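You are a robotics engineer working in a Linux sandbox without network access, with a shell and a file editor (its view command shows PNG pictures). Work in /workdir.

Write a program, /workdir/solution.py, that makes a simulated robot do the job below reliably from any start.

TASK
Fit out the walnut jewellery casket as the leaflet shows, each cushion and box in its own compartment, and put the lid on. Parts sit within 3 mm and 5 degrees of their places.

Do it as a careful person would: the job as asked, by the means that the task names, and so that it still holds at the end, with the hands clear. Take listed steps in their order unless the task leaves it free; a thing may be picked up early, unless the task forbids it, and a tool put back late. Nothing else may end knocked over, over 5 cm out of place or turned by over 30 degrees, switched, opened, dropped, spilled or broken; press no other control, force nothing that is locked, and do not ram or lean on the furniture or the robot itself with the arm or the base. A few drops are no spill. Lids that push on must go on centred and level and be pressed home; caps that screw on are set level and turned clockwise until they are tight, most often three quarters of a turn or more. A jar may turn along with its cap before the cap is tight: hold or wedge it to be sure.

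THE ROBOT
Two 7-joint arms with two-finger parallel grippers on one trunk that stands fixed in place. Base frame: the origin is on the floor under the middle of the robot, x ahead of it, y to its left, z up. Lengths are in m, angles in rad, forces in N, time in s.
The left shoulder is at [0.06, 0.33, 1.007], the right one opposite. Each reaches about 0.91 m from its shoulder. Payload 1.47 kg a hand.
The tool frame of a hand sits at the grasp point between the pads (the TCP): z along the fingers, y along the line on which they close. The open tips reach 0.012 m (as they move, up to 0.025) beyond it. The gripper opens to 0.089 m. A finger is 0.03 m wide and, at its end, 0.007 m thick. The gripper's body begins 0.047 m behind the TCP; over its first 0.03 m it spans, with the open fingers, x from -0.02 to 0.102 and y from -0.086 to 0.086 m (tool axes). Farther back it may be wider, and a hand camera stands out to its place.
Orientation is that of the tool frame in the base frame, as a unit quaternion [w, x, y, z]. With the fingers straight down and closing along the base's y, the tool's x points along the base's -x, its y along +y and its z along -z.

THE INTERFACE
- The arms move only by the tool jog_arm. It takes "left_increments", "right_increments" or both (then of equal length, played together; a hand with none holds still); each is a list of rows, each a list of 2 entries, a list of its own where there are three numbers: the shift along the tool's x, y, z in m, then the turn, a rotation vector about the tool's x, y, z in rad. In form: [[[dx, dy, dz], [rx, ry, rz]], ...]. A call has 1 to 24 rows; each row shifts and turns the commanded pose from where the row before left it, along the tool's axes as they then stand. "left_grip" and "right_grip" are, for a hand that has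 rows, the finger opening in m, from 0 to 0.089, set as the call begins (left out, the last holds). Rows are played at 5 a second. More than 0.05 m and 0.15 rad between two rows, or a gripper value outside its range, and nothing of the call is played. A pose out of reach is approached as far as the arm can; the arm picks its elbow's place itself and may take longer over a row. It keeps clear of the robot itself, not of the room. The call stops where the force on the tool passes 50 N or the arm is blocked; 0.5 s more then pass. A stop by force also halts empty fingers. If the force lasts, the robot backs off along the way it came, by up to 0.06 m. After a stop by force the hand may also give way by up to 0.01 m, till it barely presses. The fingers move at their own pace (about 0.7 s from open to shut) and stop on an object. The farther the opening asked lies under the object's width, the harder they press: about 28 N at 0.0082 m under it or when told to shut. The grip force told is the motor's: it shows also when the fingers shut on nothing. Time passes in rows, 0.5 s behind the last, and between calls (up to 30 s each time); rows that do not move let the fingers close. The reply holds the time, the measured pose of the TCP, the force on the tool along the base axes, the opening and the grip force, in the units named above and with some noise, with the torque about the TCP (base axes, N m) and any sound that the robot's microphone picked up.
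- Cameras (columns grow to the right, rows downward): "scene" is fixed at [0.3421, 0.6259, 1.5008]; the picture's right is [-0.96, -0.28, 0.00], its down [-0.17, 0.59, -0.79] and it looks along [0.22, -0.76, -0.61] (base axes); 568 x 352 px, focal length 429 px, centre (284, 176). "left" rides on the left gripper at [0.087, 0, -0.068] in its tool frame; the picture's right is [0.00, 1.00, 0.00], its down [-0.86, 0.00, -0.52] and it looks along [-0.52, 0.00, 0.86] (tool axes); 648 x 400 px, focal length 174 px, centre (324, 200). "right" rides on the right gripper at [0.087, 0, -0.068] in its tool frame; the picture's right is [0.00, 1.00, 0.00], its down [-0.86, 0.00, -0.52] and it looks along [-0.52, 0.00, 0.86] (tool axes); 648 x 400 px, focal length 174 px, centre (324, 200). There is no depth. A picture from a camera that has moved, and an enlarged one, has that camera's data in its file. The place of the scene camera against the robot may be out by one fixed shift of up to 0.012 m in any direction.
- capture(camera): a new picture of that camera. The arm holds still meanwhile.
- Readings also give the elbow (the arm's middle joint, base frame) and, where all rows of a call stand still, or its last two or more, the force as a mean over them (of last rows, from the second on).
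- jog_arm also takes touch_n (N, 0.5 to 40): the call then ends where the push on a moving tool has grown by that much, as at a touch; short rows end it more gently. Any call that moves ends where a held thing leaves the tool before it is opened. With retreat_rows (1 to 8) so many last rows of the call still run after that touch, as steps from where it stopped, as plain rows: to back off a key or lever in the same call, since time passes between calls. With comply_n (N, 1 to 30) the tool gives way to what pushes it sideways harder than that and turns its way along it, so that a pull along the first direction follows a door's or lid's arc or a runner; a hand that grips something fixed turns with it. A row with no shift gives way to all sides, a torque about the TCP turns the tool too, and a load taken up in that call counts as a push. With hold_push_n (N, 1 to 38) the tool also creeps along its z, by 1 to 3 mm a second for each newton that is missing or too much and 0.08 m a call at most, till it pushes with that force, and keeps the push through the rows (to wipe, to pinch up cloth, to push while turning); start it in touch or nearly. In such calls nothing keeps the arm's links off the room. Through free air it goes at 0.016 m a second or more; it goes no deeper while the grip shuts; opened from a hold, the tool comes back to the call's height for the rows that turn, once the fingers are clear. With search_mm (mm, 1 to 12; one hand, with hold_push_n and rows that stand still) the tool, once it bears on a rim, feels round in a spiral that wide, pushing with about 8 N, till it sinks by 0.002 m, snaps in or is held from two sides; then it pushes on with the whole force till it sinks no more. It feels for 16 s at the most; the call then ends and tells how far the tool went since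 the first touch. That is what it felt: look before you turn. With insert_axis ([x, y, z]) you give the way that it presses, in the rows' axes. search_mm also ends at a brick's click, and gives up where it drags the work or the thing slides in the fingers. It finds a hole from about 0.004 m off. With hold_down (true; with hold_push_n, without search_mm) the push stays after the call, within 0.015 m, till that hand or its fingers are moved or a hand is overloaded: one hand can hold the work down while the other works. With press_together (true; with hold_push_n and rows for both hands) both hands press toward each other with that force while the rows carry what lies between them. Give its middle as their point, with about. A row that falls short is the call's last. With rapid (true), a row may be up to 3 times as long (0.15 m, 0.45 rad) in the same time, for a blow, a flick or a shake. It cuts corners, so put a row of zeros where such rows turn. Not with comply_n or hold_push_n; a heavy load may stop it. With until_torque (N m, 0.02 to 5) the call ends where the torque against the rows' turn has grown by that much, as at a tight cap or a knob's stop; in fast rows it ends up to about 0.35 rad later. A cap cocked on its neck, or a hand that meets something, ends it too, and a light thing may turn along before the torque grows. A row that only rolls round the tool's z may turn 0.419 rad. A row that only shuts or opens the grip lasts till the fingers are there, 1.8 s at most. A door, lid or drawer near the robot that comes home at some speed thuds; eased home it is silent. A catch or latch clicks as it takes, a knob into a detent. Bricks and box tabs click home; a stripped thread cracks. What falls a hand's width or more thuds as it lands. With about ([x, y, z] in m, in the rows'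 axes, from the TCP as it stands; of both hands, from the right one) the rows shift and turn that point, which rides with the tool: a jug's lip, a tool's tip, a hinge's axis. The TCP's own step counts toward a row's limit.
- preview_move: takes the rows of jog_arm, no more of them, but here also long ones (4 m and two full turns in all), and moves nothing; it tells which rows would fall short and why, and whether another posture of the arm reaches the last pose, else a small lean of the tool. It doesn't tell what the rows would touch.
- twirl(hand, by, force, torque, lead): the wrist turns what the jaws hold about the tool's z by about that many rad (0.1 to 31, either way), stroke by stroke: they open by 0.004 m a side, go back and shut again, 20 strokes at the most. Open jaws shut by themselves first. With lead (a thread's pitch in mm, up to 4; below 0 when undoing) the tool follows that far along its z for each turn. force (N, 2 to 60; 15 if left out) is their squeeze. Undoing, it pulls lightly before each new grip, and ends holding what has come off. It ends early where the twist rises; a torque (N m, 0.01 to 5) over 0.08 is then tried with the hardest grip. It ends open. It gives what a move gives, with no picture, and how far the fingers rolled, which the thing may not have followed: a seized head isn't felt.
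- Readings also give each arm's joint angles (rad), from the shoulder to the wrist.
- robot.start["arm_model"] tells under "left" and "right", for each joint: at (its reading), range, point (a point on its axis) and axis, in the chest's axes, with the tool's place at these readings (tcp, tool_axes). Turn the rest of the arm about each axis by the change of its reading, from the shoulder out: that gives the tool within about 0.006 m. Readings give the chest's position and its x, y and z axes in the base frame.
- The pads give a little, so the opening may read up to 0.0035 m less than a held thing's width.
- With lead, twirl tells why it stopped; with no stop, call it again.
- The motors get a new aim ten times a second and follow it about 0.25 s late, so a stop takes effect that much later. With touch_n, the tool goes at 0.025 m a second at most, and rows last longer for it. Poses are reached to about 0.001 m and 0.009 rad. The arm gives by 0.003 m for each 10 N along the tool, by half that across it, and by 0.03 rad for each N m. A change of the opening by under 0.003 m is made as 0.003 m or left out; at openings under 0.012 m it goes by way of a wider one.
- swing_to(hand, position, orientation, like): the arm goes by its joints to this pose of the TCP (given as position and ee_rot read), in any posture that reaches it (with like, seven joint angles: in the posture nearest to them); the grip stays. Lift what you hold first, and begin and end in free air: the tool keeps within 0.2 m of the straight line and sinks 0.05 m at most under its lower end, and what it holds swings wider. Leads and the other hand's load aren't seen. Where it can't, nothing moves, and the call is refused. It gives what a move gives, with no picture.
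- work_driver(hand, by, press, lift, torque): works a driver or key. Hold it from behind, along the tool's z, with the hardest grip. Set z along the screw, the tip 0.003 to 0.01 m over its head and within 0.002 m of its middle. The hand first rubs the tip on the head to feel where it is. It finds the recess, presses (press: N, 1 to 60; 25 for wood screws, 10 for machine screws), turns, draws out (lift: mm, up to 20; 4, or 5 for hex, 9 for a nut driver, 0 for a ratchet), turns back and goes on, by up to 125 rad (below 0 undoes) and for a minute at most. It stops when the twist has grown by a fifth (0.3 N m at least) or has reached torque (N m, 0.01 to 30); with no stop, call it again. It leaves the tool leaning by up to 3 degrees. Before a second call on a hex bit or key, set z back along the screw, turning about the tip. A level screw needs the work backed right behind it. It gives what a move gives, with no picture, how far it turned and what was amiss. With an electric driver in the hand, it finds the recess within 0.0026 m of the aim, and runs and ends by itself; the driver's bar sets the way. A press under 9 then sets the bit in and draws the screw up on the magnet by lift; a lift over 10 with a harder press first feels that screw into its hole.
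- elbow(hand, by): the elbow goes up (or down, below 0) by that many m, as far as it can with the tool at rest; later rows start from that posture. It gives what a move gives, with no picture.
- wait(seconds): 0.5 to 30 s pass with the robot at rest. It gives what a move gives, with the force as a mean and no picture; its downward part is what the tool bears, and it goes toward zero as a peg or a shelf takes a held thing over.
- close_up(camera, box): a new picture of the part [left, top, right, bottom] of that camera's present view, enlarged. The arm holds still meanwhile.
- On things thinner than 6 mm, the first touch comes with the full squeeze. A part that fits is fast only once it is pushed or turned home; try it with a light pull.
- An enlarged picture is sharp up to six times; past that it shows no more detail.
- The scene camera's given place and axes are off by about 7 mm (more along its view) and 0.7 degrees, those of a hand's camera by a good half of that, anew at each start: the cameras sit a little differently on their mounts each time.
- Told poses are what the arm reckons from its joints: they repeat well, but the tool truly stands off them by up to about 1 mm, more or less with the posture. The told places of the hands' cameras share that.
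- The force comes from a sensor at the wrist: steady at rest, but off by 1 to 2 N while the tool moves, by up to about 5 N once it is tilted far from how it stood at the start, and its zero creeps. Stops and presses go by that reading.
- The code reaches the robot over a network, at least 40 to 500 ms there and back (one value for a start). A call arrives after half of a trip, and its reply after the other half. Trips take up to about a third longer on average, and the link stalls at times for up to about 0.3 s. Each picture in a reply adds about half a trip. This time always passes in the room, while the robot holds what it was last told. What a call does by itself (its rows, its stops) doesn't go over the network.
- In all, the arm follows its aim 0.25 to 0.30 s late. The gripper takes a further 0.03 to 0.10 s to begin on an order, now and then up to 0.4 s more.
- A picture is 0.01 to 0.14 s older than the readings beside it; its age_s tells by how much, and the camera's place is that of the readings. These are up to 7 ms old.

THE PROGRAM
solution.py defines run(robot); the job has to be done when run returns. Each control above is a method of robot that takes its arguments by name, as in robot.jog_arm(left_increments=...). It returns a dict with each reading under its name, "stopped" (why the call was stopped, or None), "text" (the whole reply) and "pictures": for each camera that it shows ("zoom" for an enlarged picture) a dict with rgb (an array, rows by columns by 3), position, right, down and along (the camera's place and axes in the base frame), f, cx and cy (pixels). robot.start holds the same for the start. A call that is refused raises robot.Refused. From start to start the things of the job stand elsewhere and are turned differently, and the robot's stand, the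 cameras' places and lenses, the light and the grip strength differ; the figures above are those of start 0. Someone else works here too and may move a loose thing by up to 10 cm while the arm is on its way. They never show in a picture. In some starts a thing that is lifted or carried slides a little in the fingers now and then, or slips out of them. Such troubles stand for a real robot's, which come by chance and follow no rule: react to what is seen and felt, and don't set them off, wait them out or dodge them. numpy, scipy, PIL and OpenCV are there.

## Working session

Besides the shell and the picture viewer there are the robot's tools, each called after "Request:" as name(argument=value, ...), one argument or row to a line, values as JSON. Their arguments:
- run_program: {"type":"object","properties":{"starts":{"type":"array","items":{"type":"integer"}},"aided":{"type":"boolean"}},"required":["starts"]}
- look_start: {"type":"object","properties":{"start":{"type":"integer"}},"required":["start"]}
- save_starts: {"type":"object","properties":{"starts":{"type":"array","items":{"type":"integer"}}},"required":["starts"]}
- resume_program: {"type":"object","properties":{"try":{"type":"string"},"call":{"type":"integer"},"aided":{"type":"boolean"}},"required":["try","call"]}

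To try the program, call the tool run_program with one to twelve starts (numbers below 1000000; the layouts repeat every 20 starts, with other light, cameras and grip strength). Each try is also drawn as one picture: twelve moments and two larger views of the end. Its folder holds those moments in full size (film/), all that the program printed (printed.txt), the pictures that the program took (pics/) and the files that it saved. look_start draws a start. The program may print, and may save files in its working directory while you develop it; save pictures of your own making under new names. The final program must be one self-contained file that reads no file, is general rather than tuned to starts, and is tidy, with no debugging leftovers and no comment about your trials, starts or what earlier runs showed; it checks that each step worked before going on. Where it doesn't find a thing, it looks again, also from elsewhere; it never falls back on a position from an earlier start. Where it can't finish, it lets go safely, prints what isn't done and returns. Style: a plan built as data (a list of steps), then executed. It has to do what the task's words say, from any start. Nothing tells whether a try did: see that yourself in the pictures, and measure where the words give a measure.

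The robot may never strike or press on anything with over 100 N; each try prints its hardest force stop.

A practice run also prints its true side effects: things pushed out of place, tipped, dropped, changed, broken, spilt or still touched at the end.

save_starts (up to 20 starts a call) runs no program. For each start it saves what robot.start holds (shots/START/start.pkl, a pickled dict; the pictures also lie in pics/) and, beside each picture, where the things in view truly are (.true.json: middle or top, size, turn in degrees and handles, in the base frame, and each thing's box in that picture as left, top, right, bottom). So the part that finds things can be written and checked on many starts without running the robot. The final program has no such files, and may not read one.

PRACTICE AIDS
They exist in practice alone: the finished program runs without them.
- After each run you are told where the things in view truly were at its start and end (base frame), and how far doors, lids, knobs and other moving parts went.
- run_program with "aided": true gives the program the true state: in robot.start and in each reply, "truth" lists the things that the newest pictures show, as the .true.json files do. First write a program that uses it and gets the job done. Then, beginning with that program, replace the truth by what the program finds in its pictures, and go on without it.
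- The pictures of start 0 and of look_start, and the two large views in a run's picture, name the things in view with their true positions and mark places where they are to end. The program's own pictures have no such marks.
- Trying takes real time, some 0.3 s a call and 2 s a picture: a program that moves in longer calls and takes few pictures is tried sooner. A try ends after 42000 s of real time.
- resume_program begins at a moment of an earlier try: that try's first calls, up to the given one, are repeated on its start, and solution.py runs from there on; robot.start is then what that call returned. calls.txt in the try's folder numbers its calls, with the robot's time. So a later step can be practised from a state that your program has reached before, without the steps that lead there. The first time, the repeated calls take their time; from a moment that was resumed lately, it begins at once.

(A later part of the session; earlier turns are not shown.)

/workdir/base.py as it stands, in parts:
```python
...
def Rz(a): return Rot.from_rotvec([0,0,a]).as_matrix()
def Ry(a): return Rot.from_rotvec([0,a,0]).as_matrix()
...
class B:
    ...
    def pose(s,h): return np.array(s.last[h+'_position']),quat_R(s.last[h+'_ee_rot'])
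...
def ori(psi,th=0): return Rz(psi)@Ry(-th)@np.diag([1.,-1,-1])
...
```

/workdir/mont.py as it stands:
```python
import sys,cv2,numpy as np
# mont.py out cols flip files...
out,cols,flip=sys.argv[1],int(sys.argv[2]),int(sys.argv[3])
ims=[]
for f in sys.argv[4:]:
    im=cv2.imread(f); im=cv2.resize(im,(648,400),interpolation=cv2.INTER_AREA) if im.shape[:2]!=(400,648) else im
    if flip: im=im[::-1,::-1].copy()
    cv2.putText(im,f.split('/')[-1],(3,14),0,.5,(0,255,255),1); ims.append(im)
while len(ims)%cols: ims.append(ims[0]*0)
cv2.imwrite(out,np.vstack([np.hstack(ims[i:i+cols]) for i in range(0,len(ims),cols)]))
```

View /workdir/v/a.png

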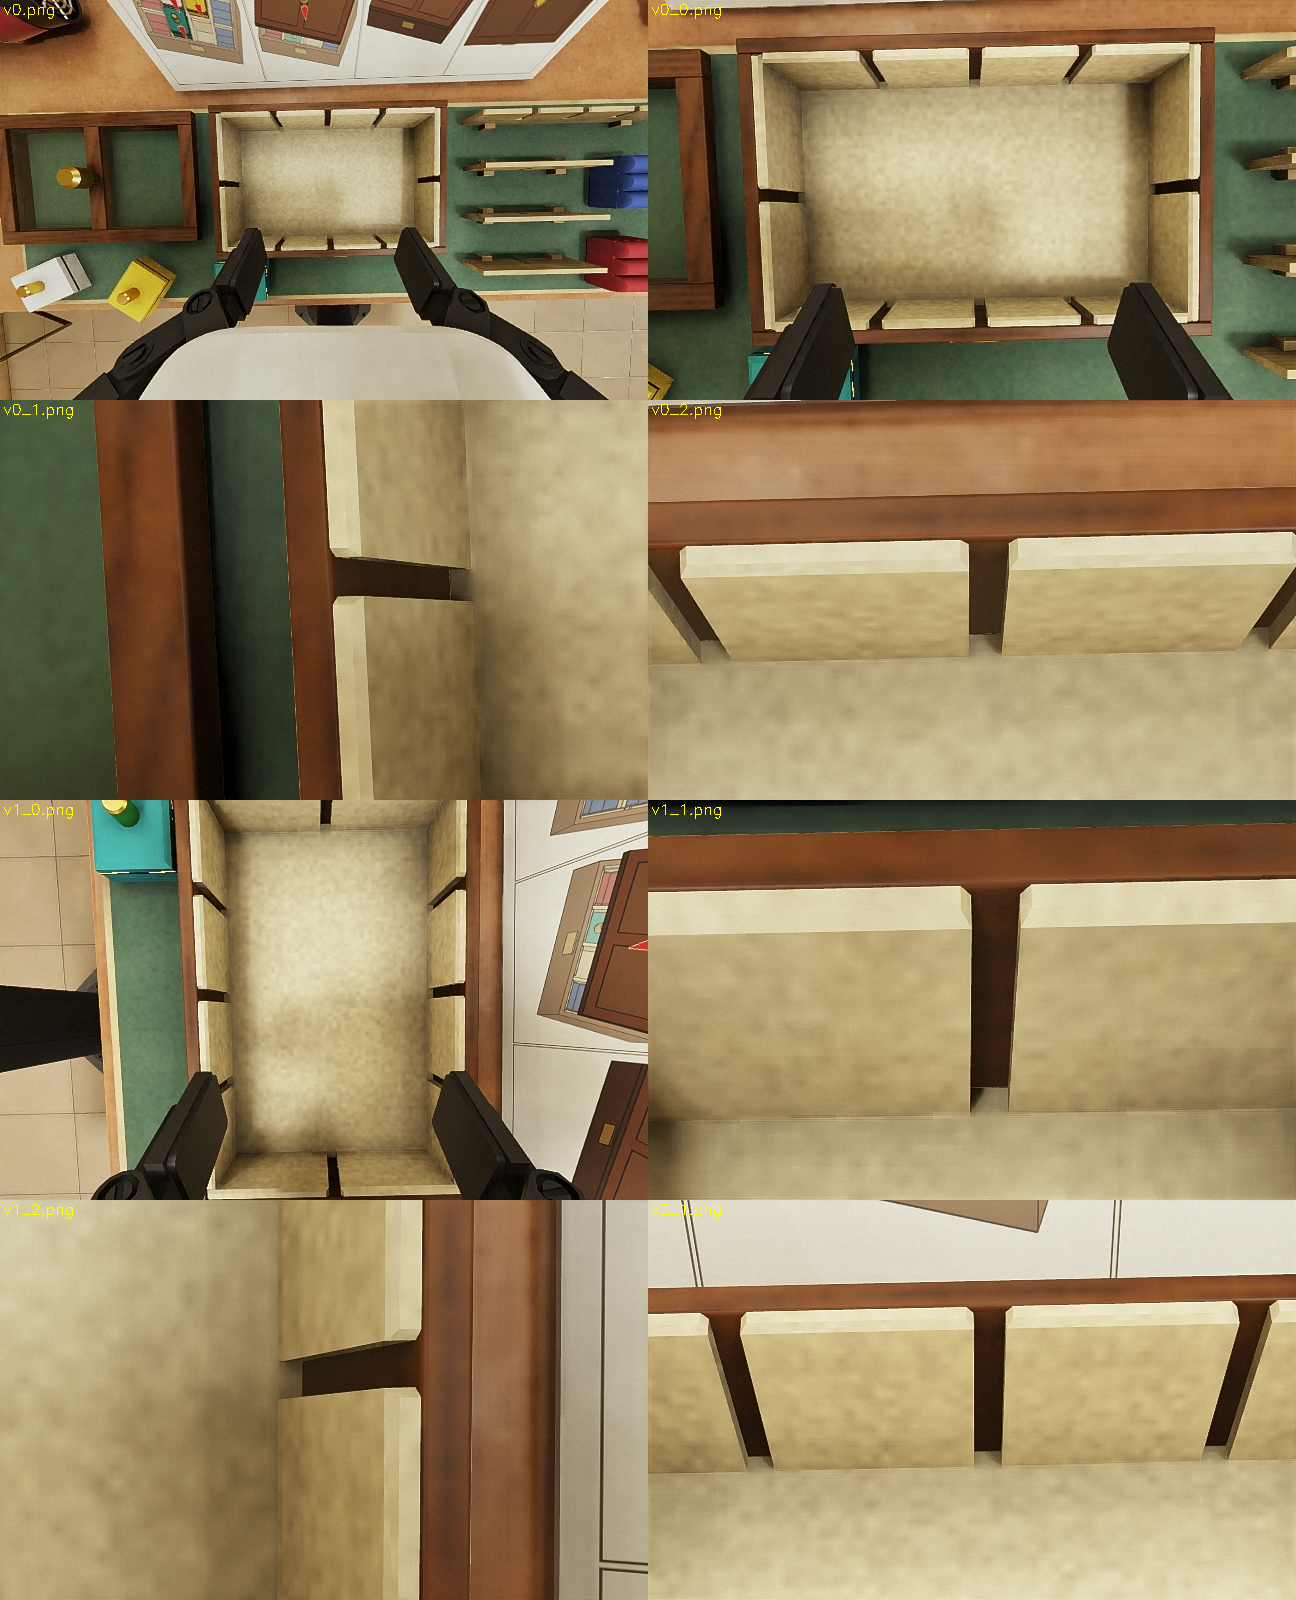

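View /workdir/v/b.png

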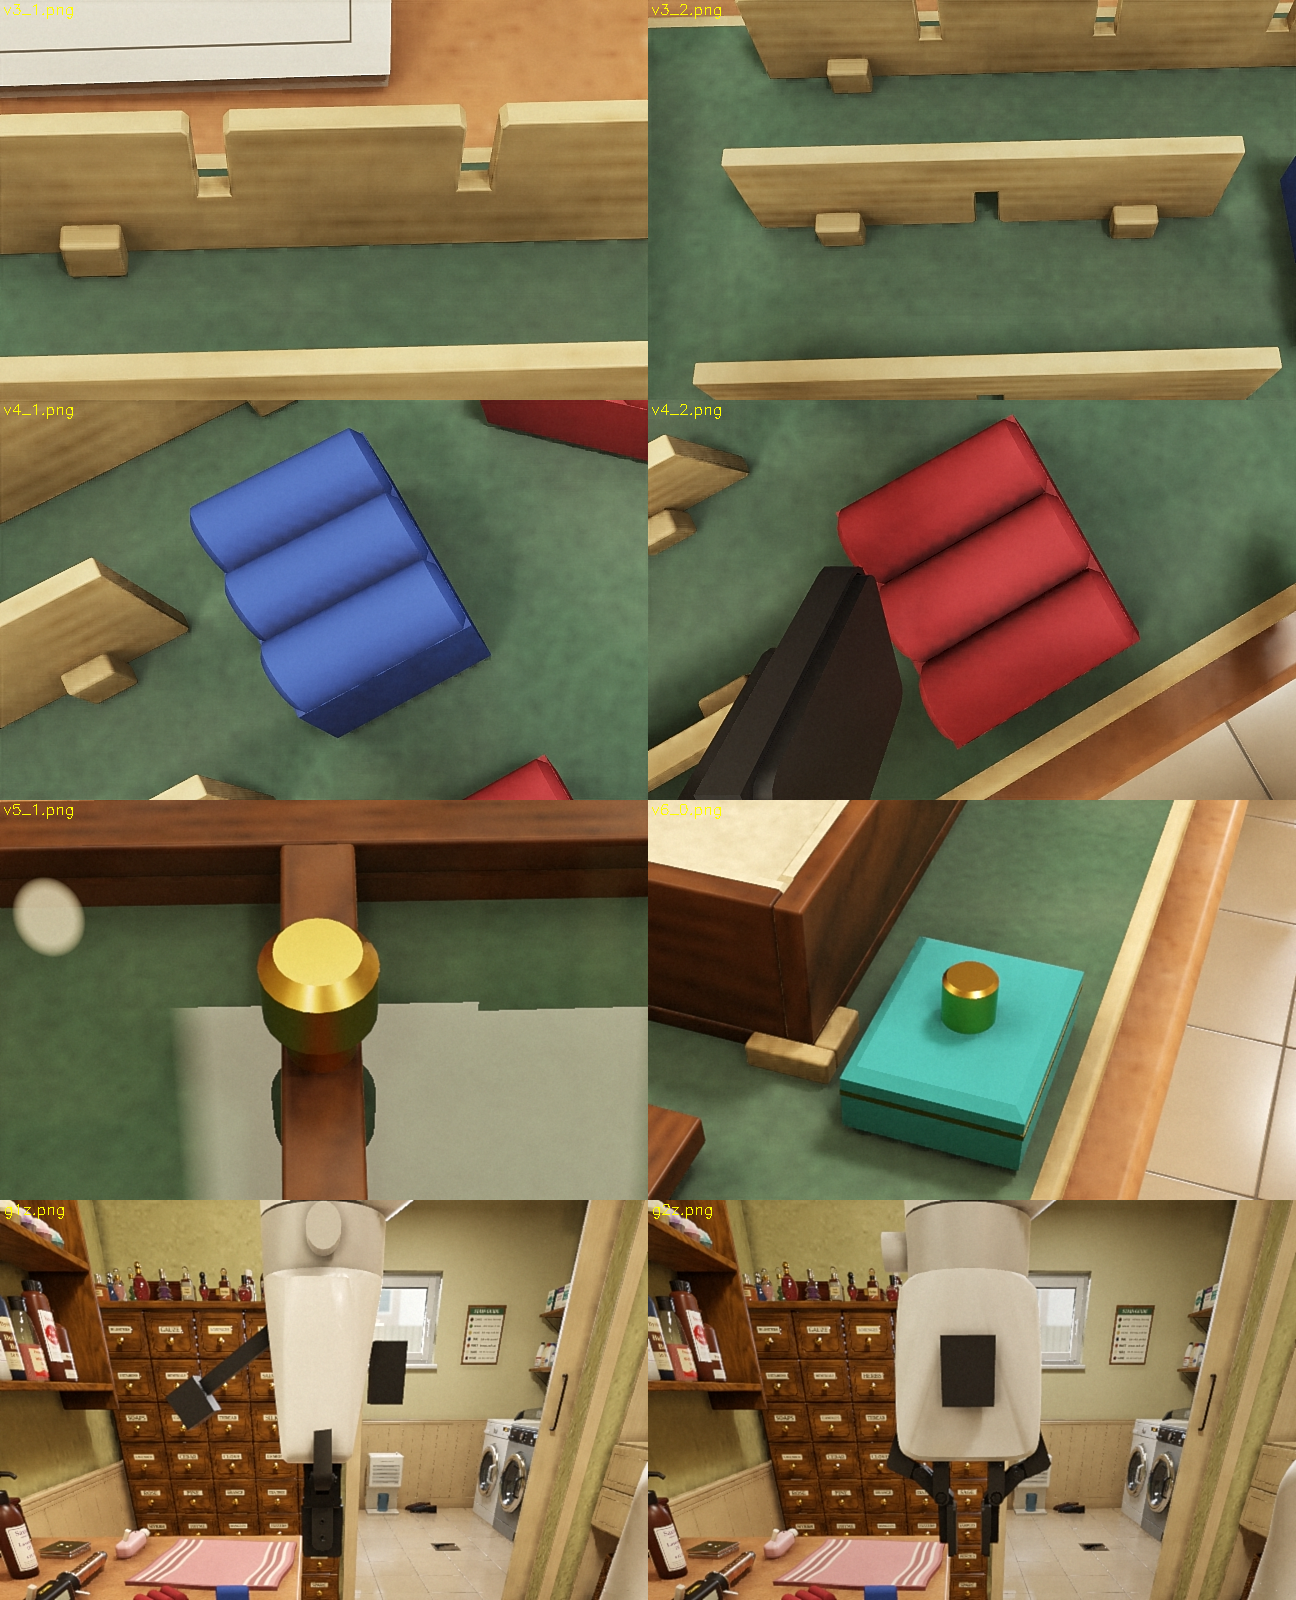

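```bash
cd /workdir
mkdir -p src && cat > src/geo.py <<'E'
import itertools
from dataclasses import dataclass, field

import cv2
import numpy as np
from scipy.ndimage import gaussian_filter1d
from scipy.optimize import least_squares
from scipy.spatial.transform import Rotation

MM = 0.001
DEG = np.pi / 180
UP = np.array([0.0, 0.0, 1.0])


# --------------------------------------------------------------------------
# Rigid frames, as 4 x 4 matrices
# --------------------------------------------------------------------------

def rot(vector):
    return Rotation.from_rotvec(vector).as_matrix()


def rotvec(matrix):
    return Rotation.from_matrix(matrix).as_rotvec()


def frame(position=(0, 0, 0), rotation=None):
    result = np.eye(4)
    result[:3, 3] = position
    if rotation is not None:
        result[:3, :3] = rotation
    return result


def flat(position, yaw=0.0):
    return frame(position, rot(UP * yaw))


def inv(pose):
    return frame(-pose[:3, :3].T @ pose[:3, 3], pose[:3, :3].T)


def apply(pose, points):
    return np.asarray(points) @ pose[:3, :3].T + pose[:3, 3]


def shifted(pose, offset):
    return frame(offset) @ pose


def from_twist(twist):
    return frame(twist[:3], rot(twist[3:]))


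def to_twist(pose):
    return np.r_[pose[:3, 3], rotvec(pose[:3, :3])]


def yaw_of(pose):
    return np.arctan2(pose[1, 0], pose[0, 0])


def tilt_of(pose):
    return np.arccos(np.clip(pose[2, 2], -1, 1))


def wrap(angle, period=2 * np.pi):
    return (angle + period / 2) % period - period / 2


def hand_rotation(heading, lean):
    """Fingers down, camera towards `heading`, wrist leaning back by `lean`."""
    return rot(UP * heading) @ rot([0, -lean, 0]) @ np.diag([1.0, -1.0, -1.0])


def block(x, y, z):
    """Corners of a box that is given by three ranges in mm."""
    return np.array(list(itertools.product(x, y, z)), float) * MM


def lathe(rings, sides=20):
    """A convex solid round z, from (radius, height) pairs in mm."""
    turn = np.arange(sides) * 2 * np.pi / sides
    return np.vstack([np.c_[r * np.cos(turn), r * np.sin(turn), np.full(sides, z)]
                      for r, z in rings]) * MM
E
cat > shapefit.py <<'E'
# dev: photogrammetric shape fit
import sys; sys.path.insert(0,'src')
from geo import *
import pickle
class V:
    def __init__(s,f):
        r=pickle.load(open(f,'rb')); p=list(r['pictures'].values())[0]
        s.rgb=p['rgb'].astype('f4'); s.f,s.cx,s.cy=p['f'],p['cx']-.5,p['cy']-.5
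        s.T=frame(p['position'],Rotation.from_matrix(np.c_[p['right'],p['down'],p['along']]).as_matrix()); s.name=f
    def px(s,Pc,k=1): return Pc[...,:2]/Pc[...,2:]*s.f*k+[s.cx,s.cy]
def hit(eye,P,B):
    lo,hi=B.min(0)+.0002,B.max(0)-.0002; d=P-eye; d[d==0]=1e-9
    a=(lo-eye)/d;b=(hi-eye)/d
    n=np.minimum(a,b).max(1);f=np.maximum(a,b).min(1)
    return (n<f)&(n<1)&(f>0)
def outline(v,M,parts,n_used,occ,step=5):
    hulls=[];off=0;S=[]
    for k,p in enumerate(parts):
        u=v.px(apply(M,p)); h=cv2.convexHull(u.astype('f4'),returnPoints=False)[:,0]
        e=u[np.roll(h,-1)]-u[h]; L=np.linalg.norm(e,axis=1)+1e-9; n=np.c_[e[:,1],-e[:,0]]/L[:,None]
        hulls.append((n,(n*u[h]).sum(1)))
        if k<n_used:
            cum=np.r_[0,np.cumsum(L)]; s=np.arange(step/2,cum[-1],step); i=np.searchsorted(cum,s)-1
            S.append(np.c_[h[i]+off,np.roll(h,-1)[i]+off,(s-cum[i])/L[i],n[i],np.full(len(i),k)])
        off+=len(p)
    S=np.vstack(S); P=pts(S,np.vstack(parts)); u=v.px(apply(M,P))
    ok=(u[:,0]>4)&(u[:,0]<v.rgb.shape[1]-5)&(u[:,1]>4)&(u[:,1]<v.rgb.shape[0]-5)
    for k,(n,c) in enumerate(hulls): ok&=~((((u+2.5*S[:,3:5])@n.T-c).max(1)<0)&(S[:,5]!=k))
    eye=inv(M)[:3,3]
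    for B in occ: ok&=~hit(eye,P,B)
    return S[ok]
def pts(S,A): return A[S[:,0].astype(int)]*(1-S[:,2:3])+A[S[:,1].astype(int)]*S[:,2:3]
def search(img,u,n,R):
    t=np.arange(-R-3,R+3.01,.5); q=(u[:,None]+n[:,None]*t[None,:,None]).astype('f4')
    pr=cv2.remap(img,q[...,0],q[...,1],cv2.INTER_LINEAR,borderMode=cv2.BORDER_REPLICATE)
    g=-gaussian_filter1d(pr,1.6,axis=1,order=1)
    w=g*np.exp(-.5*(t/R)**2); w[:,:5]=-1e9;w[:,-5:]=-1e9
    i=w.argmax(1);r=np.arange(len(i));a,b,c=g[r,i-1],g[r,i],g[r,i+1]
    d=t[i]+.5*np.clip(.5*(a-c)/np.minimum(a-2*b+c,-1e-6),-1,1)
    return d,b
def solve(groups,model,par,free,ranges=(12,8,5,3,2,1,.7,.5,.5),fit_f=False,out='v/a.png',prior=None):
    """groups: list of [views, M0(cam<-obj)]; model(par)-> list of (parts,n_used,occ,score)"""
    k=1
    for it,R in enumerate(ranges):
        fr=free if it>=3 else []
        obs=[]
        for gi,(vs,M) in enumerate(groups):
            for v in (vs if it>=3 else vs[:1]):
                for li,(parts,nu,occ,score) in enumerate(model(par)):
                    S=outline(v,M,parts,nu,occ)
                    if not len(S): continue
                    Pc=apply(M,pts(S,np.vstack(parts)));u=v.px(Pc); sc=v.f/np.median(Pc[:,2])*MM
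                    d,st=search(score(v.rgb).astype('f4'),u,S[:,3:5],max(2.5,R*sc))
                    ok=st>.25*np.percentile(st,75)
                    obs.append((gi,v,li,S[ok],(u+S[:,3:5]*d[:,None])[ok],max(.5,R*sc/5)))
        G=len(groups)
        def res(x):
            p=dict(par); p.update({n:par[n]+x[6*G+i] for i,n in enumerate(fr)}); A=[np.vstack(m[0]) for m in model(p)]
            Ms=[g[1]@from_twist(x[6*i:6*i+6]*[MM,MM,MM,.01,.01,.01]) for i,g in enumerate(groups)]
            kk=k+(x[-1]*.01 if fit_f and it>4 else 0)
            return np.concatenate([((v.px(apply(Ms[gi],pts(S,A[li])),kk)-q)*S[:,3:5]).sum(1)/s for gi,v,li,S,q,s in obs]+[x*.1])
        r=least_squares(res,np.zeros(6*G+len(fr)+1),loss='cauchy',max_nfev=12); x=r.x
        for i,g in enumerate(groups): g[1]=g[1]@from_twist(x[6*i:6*i+6]*[MM,MM,MM,.01,.01,.01])
        for i,n in enumerate(fr): par[n]+=x[6*G+i]
        if fit_f and it>4:k+=x[-1]*.01
    print({n:round(float(par[n]),2) for n in par},'k',k,'med',np.median(abs(r.fun)))
    ims=[]
    for vs,M in groups:
        W=vs[0].T@M; print(vs[0].name,W[:3,3].round(4),np.degrees(rotvec(W[:3,:3])).round(2))
        for v in vs:
            im=v.rgb.astype('u1')[:,:,::-1].copy()
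            for parts,nu,occ,score in model(par):
                S=outline(v,M,parts,nu,occ)
                for u in v.px(apply(M,pts(S,np.vstack(parts))),k): cv2.circle(im,tuple((u*16).astype(int)),10,(255,0,255),-1,cv2.LINE_AA,4)
            ims.append(cv2.resize(im,(648,400)))
    ims=ims[:6]
    if len(ims)%2: ims.append(ims[0]*0)
    cv2.imwrite(out,np.vstack([np.hstack(ims[i:i+2]) for i in range(0,len(ims),2)]))
def grp(names,W,d='runs/004_start1/'):
    vs=[V(d+n+'.pkl') for n in names]; return [vs,inv(vs[0].T)@W]
E
cat > f_casket.py <<'E'
from shapefit import *
def model(p):
    X,Y,t,h,fl,w,c,pi,H=[p[k] for k in 'X Y t h fl w c pitch H'.split()]
    parts=[]
    def panel(a,b,s,D,ca,cb):
        return np.vstack([block((s*D,s*(D-t)),(a,b),(fl,h-c)),block((s*D,s*(D-t+c)),(a+ca,b-cb),(h,))])
    for s in (-1,1):
        for a,b,ca,cb in ((-Y,-pi-w,0,c),(-pi+w,-w,c,c),(w,pi-w,c,c),(pi+w,Y,c,0)): parts.append(panel(a,b,s,X,ca,cb))
        for a,b,ca,cb in ((-X,-w,0,c),(w,X,c,0)): parts.append(panel(a,b,s,Y,ca,cb)[:,[1,0,2]])
    parts.append(block((-X,X),(-Y,Y),(fl,)))
    XO,YO=p['XO'],p['YO']
    occ=[block((s*X,s*XO),(-YO,YO),(0,H)) for s in (-1,1)]+[block((-XO,XO),(s*Y,s*YO),(0,H)) for s in (-1,1)]
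    return [(parts,len(parts),occ,lambda c:c[...,1]),([block((-XO,XO),(-YO,YO),(0,H))],1,[],lambda c:(c[...,0]-1.6*c[...,1]))]
par=dict(X=64,Y=101.5,t=4,h=42,fl=6,w=3.2,c=1.5,pitch=50,H=44,XO=71,YO=108.5)
W=flat([.627,.045,.838],DEG)
g=[grp(['v0_0','v0_1','v0_2','v0'],W),grp(['v1_0','v1_1','v1_2','v1_3'],W),grp(['v2_0','v2_1'],W),grp(['z_casket'],W,'runs/002_start1/'),grp(['v6','v6_0'],W)]
solve(g,model,par,'X Y t h fl w c XO YO H'.split(),fit_f=True)
E
time python3 f_casket.py
```

```text
{'X': 64.03, 'Y': 101.5, 't': 4.16, 'h': 44.13, 'fl': 6.35, 'w': 3.08, 'c': 1.32, 'pitch': 50.0, 'H': 43.83, 'XO': 70.8, 'YO': 108.23} k 1.0026244325098337 med 0.2785955704601742
runs/004_start1/v0_0.pkl [0.6317 0.0416 0.8341] [ 0.03 -0.3   1.38]
runs/004_start1/v1_0.pkl [0.6307 0.0492 0.8343] [0.39 0.1  1.35]
runs/004_start1/v2_0.pkl [0.6329 0.0416 0.8363] [-0.01 -0.23  1.43]
runs/002_start1/z_casket.pkl [0.6254 0.0482 0.8325] [-0.09  0.51  1.35]
runs/004_start1/v6.pkl [0.6295 0.0441 0.8323] [0.22 0.06 1.4 ]
real	0m4.787s
user	0m7.011s
sys	0m0.300s
```

View /workdir/v/a.png

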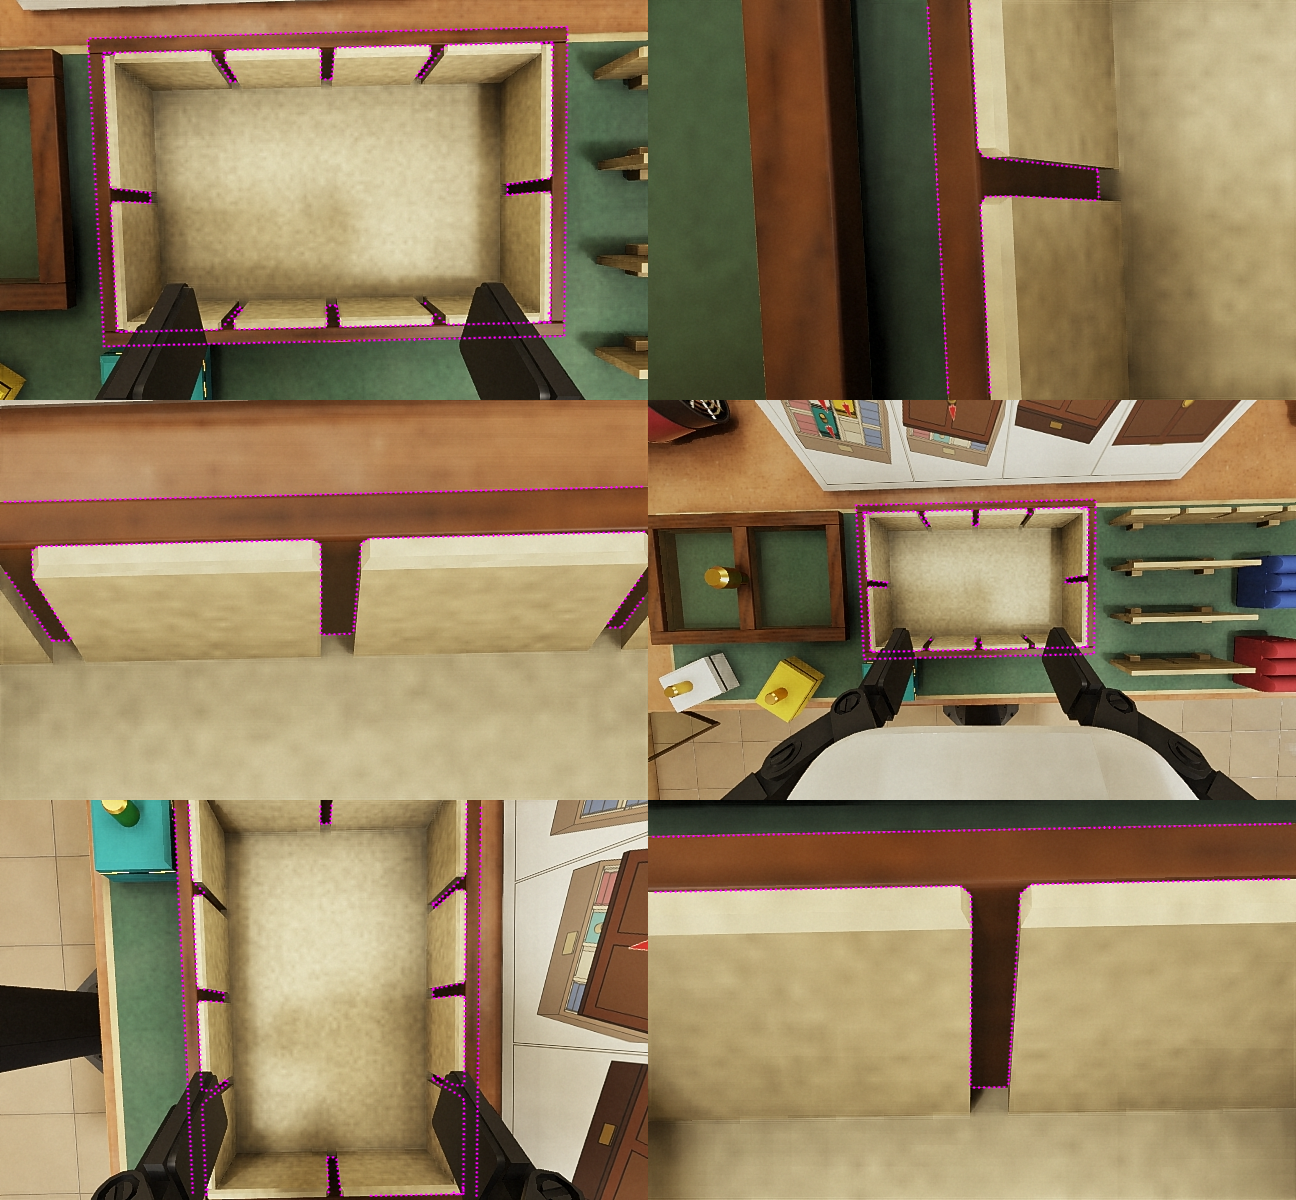

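```bash
cd /workdir
cat > f_parts.py <<'E'
from shapefit import *
Z=.834
print('cushion')
def cush(score):
  def model(p):
    parts=[block((-28,28),(-p['Y'],p['Y']),(0,p['hb']))]
    for x in (-p['pi'],0,p['pi']):
        L=lathe([(p['r']-p['c'],-p['l']),(p['r'],-p['l']+p['c2']),(p['r'],p['l']-p['c2']),(p['r']-p['c'],p['l'])],32)
        parts.append(L[:,[0,2,1]]+np.array([x,0,p['zc']])*MM)
    return [(parts,4,[],score)]
  return model
par=dict(Y=21.5,hb=20,pi=18.67,r=9.33,c=2,c2=2,l=21,zc=20)
W=flat([.631,-.286,.835],DEG)
solve([grp(['v4_1'],W),grp(['z_cush'],flat([.627,-.277,.833],DEG),'runs/002_start1/'),grp(['z_div'],flat([.627,-.277,.833],DEG),'runs/002_start1/'),grp(['v3_0'],flat([.634,-.283,.836],DEG))],cush(lambda c:c[...,2]-.5*(c[...,0]+c[...,1])),par,list(par),out='v/a.png')
print('box')
def model(p):
    X,Y=28,p['Y']
    body=np.vstack([block((-X,X),(-Y,Y),(0,p['h1'])),block((-X+p['c'],X-p['c']),(-Y+p['c'],Y-p['c']),(p['h2'],))])
    kn=lathe([(p['r'],p['h2']),(p['r'],p['h3']-p['kc']),(p['r']-p['kc'],p['h3'])],32)
    return [([body],1,[],lambda c:c[...,2]),([kn],1,[],lambda c:-c[...,2])]
par=dict(Y=21.5,h1=17,h2=19,c=3,r=6,h3=30.4,kc=1)
solve([grp(['v6_0'],flat([.519,.142,.833],91*DEG)),grp(['z_lid'],flat([.517,.143,.833],91*DEG),'runs/002_start1/'),grp(['c3'],flat([.516,.146,.833],91*DEG),'runs/002_start1/'),grp(['c2'],flat([.516,.146,.833],91*DEG),'runs/002_start1/')],model,par,list(par),out='v/b.png')
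print('short')
wood=lambda c:c[...,0]
def model(p):
    L,T,w=p['L'],p['T'],p['w']
    return [([block((-T,T),(-L,-w),(0,p['H'])),block((-T,T),(w,L),(0,p['H'])),block((-T,T),(-L,L),(p['n'],p['H']))],3,[],wood)]
par=dict(L=63.5,T=2.5,w=3.1,H=30,n=15)
solve([grp(['v3_2'],flat([.652,-.177,.836],DEG)),grp(['z_div'],flat([.645,-.171,.833],DEG),'runs/002_start1/')],model,par,['w','n'],out='v/c.png')
E
python3 f_parts.py; python3 -c "
import cv2,numpy as np
a=cv2.imread('v/a.png');b=cv2.imread('v/b.png')
c=np.hstack([cv2.imread('runs/004_start1/v5_0.png'),cv2.imread('runs/004_start1/v6_1.png')])
cv2.imwrite('v/a.png',np.vstack([a[:400],b[:400],c]))"
```

```text
cushion
{'Y': 21.54, 'hb': 22.02, 'pi': 18.81, 'r': 10.34, 'c': 1.94, 'c2': 1.54, 'l': 21.73, 'zc': 16.81} k 1 med 0.30714244788935974
runs/004_start1/v4_1.pkl [ 0.6312 -0.2853  0.8371] [ 0.19 -0.11  1.57]
runs/002_start1/z_cush.pkl [ 0.6266 -0.2766  0.8336] [0.15 1.16 1.55]
runs/002_start1/z_div.pkl [ 0.6263 -0.2776  0.8334] [-0.34  1.61  1.01]
runs/004_start1/v3_0.pkl [ 0.6338 -0.2848  0.8377] [-1.29  1.17  0.73]
box
{'Y': 21.42, 'h1': 0.49, 'h2': 2.08, 'c': 4.0, 'r': 6.33, 'h3': 18.9, 'kc': 6.35} k 1 med 0.1610845414508062
runs/004_start1/v6_0.pkl [0.5179 0.1444 0.8523] [ 0.48 -0.49 91.5 ]
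runs/002_start1/z_lid.pkl [0.5194 0.1441 0.8566] [ 0.67 -0.41 91.18]
runs/002_start1/c3.pkl [0.5153 0.145  0.8515] [-0.5   1.18 91.43]
runs/002_start1/c2.pkl [0.5163 0.1448 0.8513] [-0.28  1.22 91.28]
short
{'L': 63.5, 'T': 2.5, 'w': 3.51, 'H': 30.0, 'n': 15.66} k 1 med 0.14549907339436002
runs/004_start1/v3_2.pkl [ 0.6516 -0.1784  0.836 ] [-0.16 -1.07  1.31]
runs/002_start1/z_div.pkl [ 0.644  -0.1714  0.8318] [-0.36  0.04  1.19]
```

View /workdir/v/a.png

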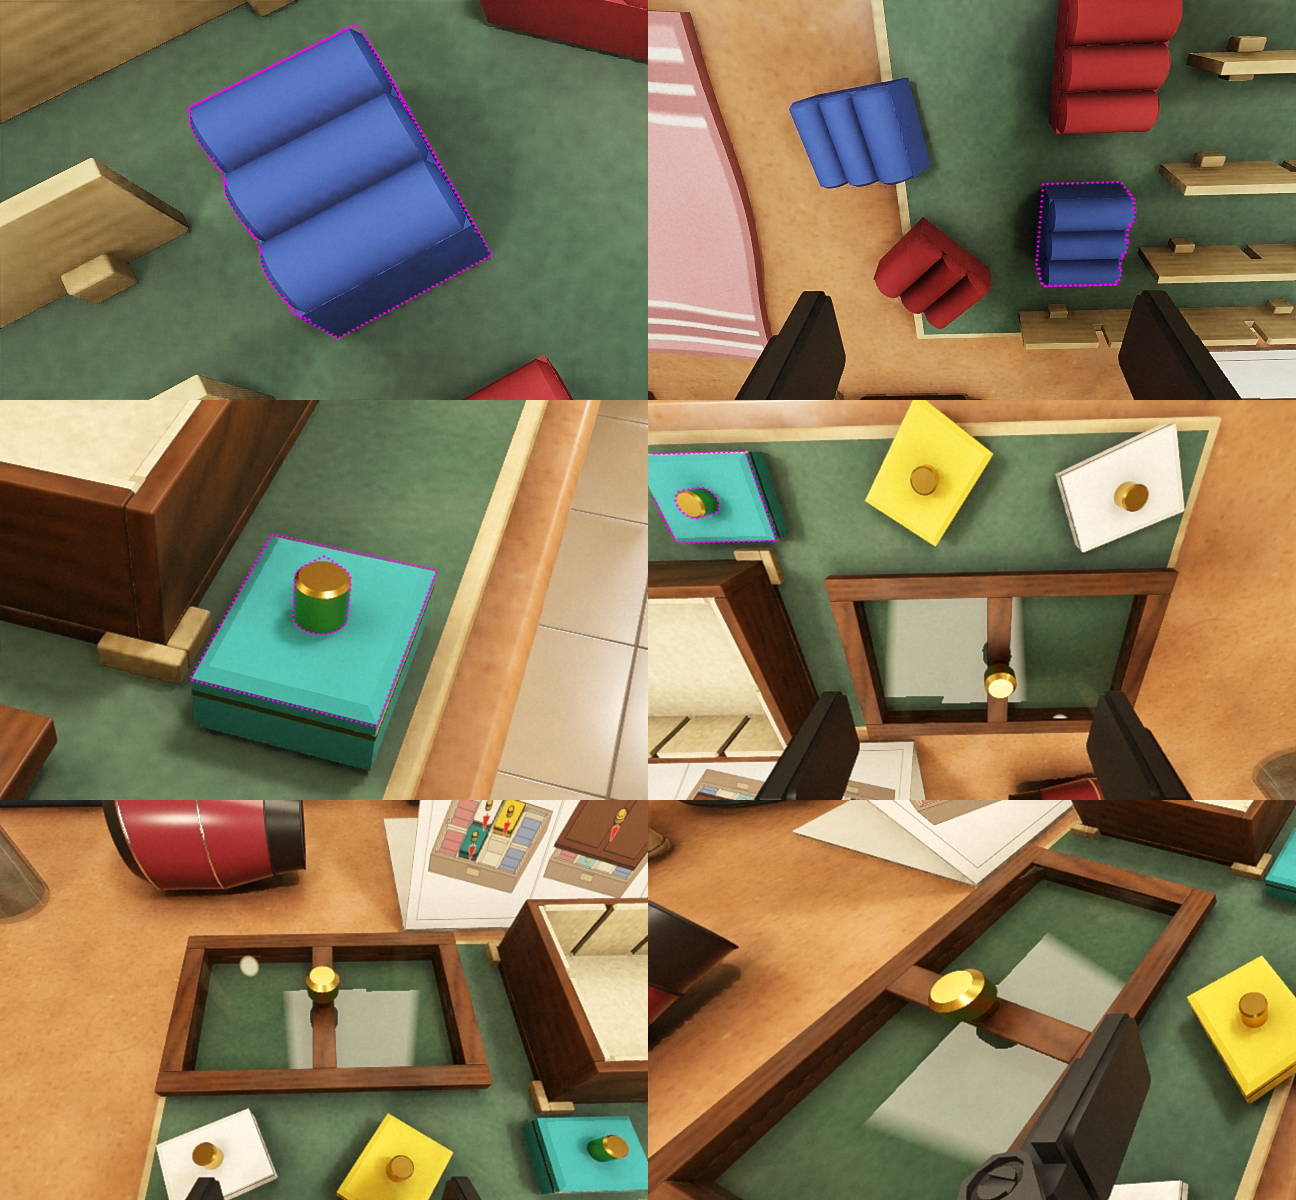

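```bash
cd /workdir && cat > src/arm.py <<'E'
# --------------------------------------------------------------------------
# One arm with its gripper and camera
# --------------------------------------------------------------------------

WRIST_BACK = 0.247      # from the TCP back to the level of the wrist centre
WRIST_SIDE = 0.076      # from the tool's axis out to the wrist centre
WRIST_REACH = 0.640     # shoulder to wrist, a little short of a straight arm
FULL_OPEN = 0.089
STILL = [[0.0, 0.0, 0.0], [0.0, 0.0, 0.0]]


class Trouble(Exception):
    """A step did not go as planned."""


def tip_length(gap):
    """How far the finger tips stand beyond the TCP; they swing on links."""
    return np.sqrt(0.055 ** 2 - (gap / 2 - 0.009) ** 2) - 0.0299


def heading_of(pose):
    return np.arctan2(pose[0, 1], -pose[1, 1])


class Arm:
    def __init__(self, robot, side):
        self.robot = robot
        self.side = side
        start = robot.start
        self.shoulder = np.add(start["chest position"], start["arm_model"][side]["point"][0])
        self._read(start)
        picture = start["pictures"][side]
        self.lens = View(picture)
        self.told_mount = inv(self.pose) @ self.lens.told
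        self.mount = self.told_mount.copy()

    def _read(self, reply):
        side = self.side
        w, x, y, z = reply[side + "_ee_rot"]
        self.pose = frame(reply[side + "_position"], Rotation.from_quat([x, y, z, w]).as_matrix())
        self.force = np.array(reply[side + "_contact_force"])
        self.torque = np.array(reply[side + "_torque"])
        self.gap = reply[side + "_finger_gap"]
        self.squeeze = reply[side + "_finger_force"]
        self.roll = reply[side + "_joint angles"][6]
        self.stopped = reply["stopped"]

    def stretch(self, pose):
        """The least distance from shoulder to wrist that gives this pose."""
        line = pose[:3, 3] - WRIST_BACK * pose[:3, 2] - self.shoulder
        along = line @ pose[:3, 2]
        return np.hypot(along, np.sqrt(line @ line - along ** 2) - WRIST_SIDE)

    def outward(self, position):
        return np.arctan2(position[1] - self.shoulder[1], position[0] - self.shoulder[0])

    def twist(self, pose):
        """About how far the last joint stands from the middle of its range."""
        return wrap(heading_of(pose) - self.outward(pose[:3, 3] - WRIST_BACK * pose[:3, 2]))

    def _heading(self, pose):
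        return self.outward(pose[:3, 3] - WRIST_BACK * pose[:3, 2]) + self.twist(pose)

    def between(self, start, end, step=0.03, turn=0.12):
        """Poses along a straight line, turning the way that the last joint allows."""
        first, last = self._heading(start), self._heading(end)
        lean = rot(-UP * first) @ start[:3, :3]
        change = rotvec(lean.T @ rot(-UP * last) @ end[:3, :3])
        shift = end[:3, 3] - start[:3, 3]
        count = int(max(np.linalg.norm(shift) / step,
                        (abs(last - first) + np.linalg.norm(change)) / turn)) + 1
        return [frame(start[:3, 3] + t * shift,
                      rot(UP * (first + t * (last - first))) @ lean @ rot(t * change))
                for t in np.arange(1, count + 1) / count]

    def jog(self, rows, grip=None, **options):
        if grip is not None:
            options[self.side + "_grip"] = float(np.clip(grip, 0, FULL_OPEN))
        for first in range(0, len(rows), 24):
            options[self.side + "_increments"] = rows[first:first + 24]
            self._read(self.robot.jog_arm(**options))
            if self.stopped:
                return

    def _rows(self, poses, step, turn):
        rows, last = [], self.pose
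        for goal in poses:
            for pose in self.between(last, goal, step, turn):
                twist = to_twist(inv(last) @ pose)
                rows.append([twist[:3].tolist(), twist[3:].tolist()])
                last = pose
        return rows

    def move(self, *poses, grip=None, step=0.03, turn=0.12):
        """Go through these poses in free air."""
        self.jog(self._rows(poses, step, turn) + [STILL] * 2, grip)
        if self.stopped:
            raise Trouble(f"the {self.side} arm was stopped: {self.stopped}")
        if np.linalg.norm(self.pose[:3, 3] - poses[-1][:3, 3]) > 0.006:
            raise Trouble(f"the {self.side} arm fell short of its aim")

    def settle(self, pose, within=0.3 * MM):
        """Take out what is left of the position error after a move."""
        for _ in range(5):
            error = to_twist(inv(self.pose) @ pose)
            if np.linalg.norm(error[:3]) < within and np.linalg.norm(error[3:]) < within / 0.07:
                return
            self.jog([[(0.8 * error[:3]).tolist(), (0.8 * error[3:]).tolist()], STILL, STILL])

    def feel(self, pose, force, step=1 * MM):
        """Go slowly towards a pose. True if a touch ended the move."""
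        self.jog(self._rows([pose], step, 0.02), touch_n=force)
        return bool(self.stopped)

    def set_grip(self, opening):
        self.jog([STILL] * 4, opening)

    def rest(self):
        self._read(self.robot.wait(seconds=0.5))

    def unwind(self):
        """Roll the hand to the middle of its range, where the camera faces outward."""
        angle = self.roll * self._roll_sense()
        count = int(abs(angle) / 0.25) + 1
        self.jog([[[0.0, 0.0, 0.0], [0.0, 0.0, float(angle / count)]]] * count)

    def _roll_sense(self):
        model = self.robot.start["arm_model"][self.side]
        return -np.sign(np.dot(model["axis"][6], model["tool_axes"][2]))

    def look(self, points=None):
        """A picture from the hand, enlarged to hold `points` if they are given."""
        if points is None:
            picture = self.robot.capture(camera=self.side)["pictures"][self.side]
        else:
            box = self.lens.box_around(apply(inv(self.pose @ self.mount), points))
            picture = self.robot.close_up(camera=self.side, box=box)["pictures"]["zoom"]
        return View(picture, self)
E
cat > src/view.py <<'E'
# --------------------------------------------------------------------------
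# Pictures
# --------------------------------------------------------------------------

class View:
    """A picture from a hand's camera, with the hand's pose and opening."""

    def __init__(self, picture, arm=None):
        self.rgb = np.asarray(picture["rgb"], np.float32)
        self.size = np.array(self.rgb.shape[1::-1])
        self.focal = picture["f"]
        self.centre = np.array([picture["cx"], picture["cy"]]) - 0.5
        axes = np.column_stack([picture["right"], picture["down"], picture["along"]])
        self.told = frame(picture["position"], Rotation.from_matrix(axes).as_matrix())
        self._channels = {}
        if arm is not None:
            self.tool = self.told @ inv(arm.told_mount)
            self.pose = self.tool @ arm.mount
            self.gap = arm.gap

    def pixels(self, in_camera):
        depth = np.maximum(in_camera[..., 2:], 0.005)
        return in_camera[..., :2] / depth * self.focal + self.centre

    def project(self, points):
        return self.pixels(apply(inv(self.pose), points))

    def on_level(self, pixels, height):
        """Where the rays through these pixels meet a level plane."""
        rays = np.c_[(np.atleast_2d(pixels) - self.centre) / self.focal, np.ones(np.size(pixels) // 2)]
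        rays = rays @ self.pose[:3, :3].T
        return self.pose[:3, 3] + rays * (height - self.pose[2, 3]) / np.minimum(rays[:, 2:], -0.05)

    def inside(self, pixels, margin=4):
        return np.all((pixels > margin) & (pixels < self.size - 1 - margin), axis=-1)

    def channel(self, tone):
        if tone not in self._channels:
            self._channels[tone] = np.float32(tone(*cv2.split(cv2.GaussianBlur(self.rgb, (0, 0), 0.6))))
        return self._channels[tone]

    def box_around(self, in_camera):
        """The part of the full picture, in its proportions, that holds these points."""
        pixels = np.clip(self.pixels(in_camera), 0, self.size)
        low, high = pixels.min(axis=0) - 6, pixels.max(axis=0) + 6
        span = self.size * np.clip(((high - low) / self.size).max(), 1 / 6, 1)
        corner = np.clip((low + high - span) / 2, 0, self.size - span)
        return [int(round(value)) for value in (*corner, *(corner + span))]
E
cat > src/dev.py <<'E'
import pickle
_n=[0]
def keep(v,name):
    d={k:x for k,x in v.__dict__.items() if k!='_channels'}; d['rgb']=v.rgb.astype('u1')
    pickle.dump(d,open(name+'.pkl','wb')); cv2.imwrite(name+'.png',d['rgb'][:,:,::-1]); return v
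def show(a,tag=''):
    print(tag,a.side,a.pose[:3,3].round(4),'F',a.force,'T',a.torque,'gap',a.gap,a.squeeze,'q7',a.roll,a.stopped)
E
cat > exp.py <<'E'
def run(robot):
    L,R=Arm(robot,'left'),Arm(robot,'right')
    C=flat([.6272,.0452,.838],1.3*DEG)
    def at(p,h,l): return C@frame(np.array(p)*MM,hand_rotation(h*DEG,l*DEG))
    for a,s in ((L,1),(R,-1)):
        a.move(frame([.38,.3*s,1.1],a.pose[:3,:3])) if 0 else a.jog([[(a.pose[:3,:3].T@(np.array([.38,.27*s,1.1])-a.pose[:3,3])/10).tolist(),[0,0,0]]]*10)
        a.unwind(); show(a)
    cas=apply(C,block((-75,75),(-112,112),(0,44)))
    for a,s in ((L,1),(R,-1)):
        for i,(p,h,l) in enumerate((((-50,0,110),0,30),((-20,40*s,110),-80*s,30),((-40,0*s,110),40*s,30),((-100,40*s,110),-20*s,5),((-50,0,110),-20*s,55))):
            a.move(at(p,h,l)); show(a); keep(a.look(cas),f'{a.side}_cal{i}')
        a.move(at((20,0,85),0,25))
        for g in (.089,.05,.015):
            a.set_grip(g); keep(a.look(apply(a.pose,block((-18,18),(-g*500-12,g*500+12),(-10,28)))),f'{a.side}_fin{int(g*1000)}')
        a.move(at((-20,0,120),0,25),frame([.4,.33*s,1.05],hand_rotation(0,.3)),grip=.089)
    # touch the mat with several leans
    for l in (0,15,30,45):
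        R.move(at((-112,-30,60),90,l),grip=.043); R.move(at((-112,-30,36),90,l)); f0=R.force
        R.feel(at((-112,-30,15),90,l),3); show(R,f'touch{l}'); R.rest(); print('   ',R.pose[2,3]-C[2,3],R.force-f0)
        R.move(at((-112,-30,60),90,l))
    R.move(at((-112,-30,120),90,30))
    def nose(p,h,l,gap):
        T=at(p,h,l); return T@frame([0.012 if l else 0,0,-tip_length(gap)])
    # cushion
    T=nose((-95,-325,17),0,0)
    R.move(shifted(T,UP*.07),grip=.065); keep(R.look(apply(C,block((-140,-50),(-370,-280),(0,30)))),'cu0')
    R.move(T,step=.01); R.set_grip(.035); show(R,'cushion'); R.move(shifted(T,UP*.1),step=.01); show(R)
    held=block((-40,40),(-40,40),(0,50))
    keep(R.look(apply(R.pose,held)),'cu_hand')
    R.move(frame([.5,-.08,1.0],hand_rotation(0,0)))
    L.move(frame([.5,.1,.91],hand_rotation(-90*DEG,100*DEG)))
    keep(L.look(apply(R.pose,held)),'cu_s0')
    R.move(frame([.5,-.08,1.0],hand_rotation(-90*DEG,0)))
    keep(L.look(apply(R.pose,held)),'cu_s1')
    R.move(shifted(T,UP*.07)); R.move(T,step=.01); R.set_grip(.065); R.move(shifted(T,UP*.1))
    L.move(frame([.45,.25,1.0],hand_rotation(0,0)))
    for nm,T,g,held in (('bx',nose((-108,100,22),-90,0,.012),.005,held),('lid',nose((9,255,24),0,0,.02),.008,block((-75,75),(-110,110),(0,55)))):
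        L.move(shifted(T,UP*.07),grip=.04); keep(L.look(apply(T,held)),nm+'0')
        L.move(T,step=.01); L.set_grip(g); show(L,nm); L.move(shifted(T,UP*.1),step=.01); show(L)
        keep(L.look(apply(L.pose,held)),nm+'_hand')
        L.move(frame([.5,.12,1.0],hand_rotation(0,0)))
        R.move(frame([.5,-.1,1.0],hand_rotation(90*DEG,50*DEG)),frame([.5,-.1,.91],hand_rotation(90*DEG,100*DEG)))
        keep(R.look(apply(L.pose,held)),nm+'_s0')
        L.move(frame([.5,.12,1.0],hand_rotation(90*DEG,0)))
        keep(R.look(apply(L.pose,held)),nm+'_s1')
        if nm=='lid':
            keep(R.look(apply(L.pose,block((-71,-71),(90,110),(30,45)))),nm+'_s2')
            L.move(frame([.5,.12,1.1],hand_rotation(90*DEG,0)))
            keep(R.look(apply(L.pose,held)),nm+'_s3')
        R.move(frame([.45,-.25,1.0],hand_rotation(90*DEG,50*DEG)))
        L.move(shifted(T,UP*.1)); L.move(T,step=.01); L.set_grip(.04); L.move(shifted(T,UP*.1))
E
cat src/geo.py src/view.py src/arm.py src/dev.py exp.py > solution.py
```

```text
(no output)
```

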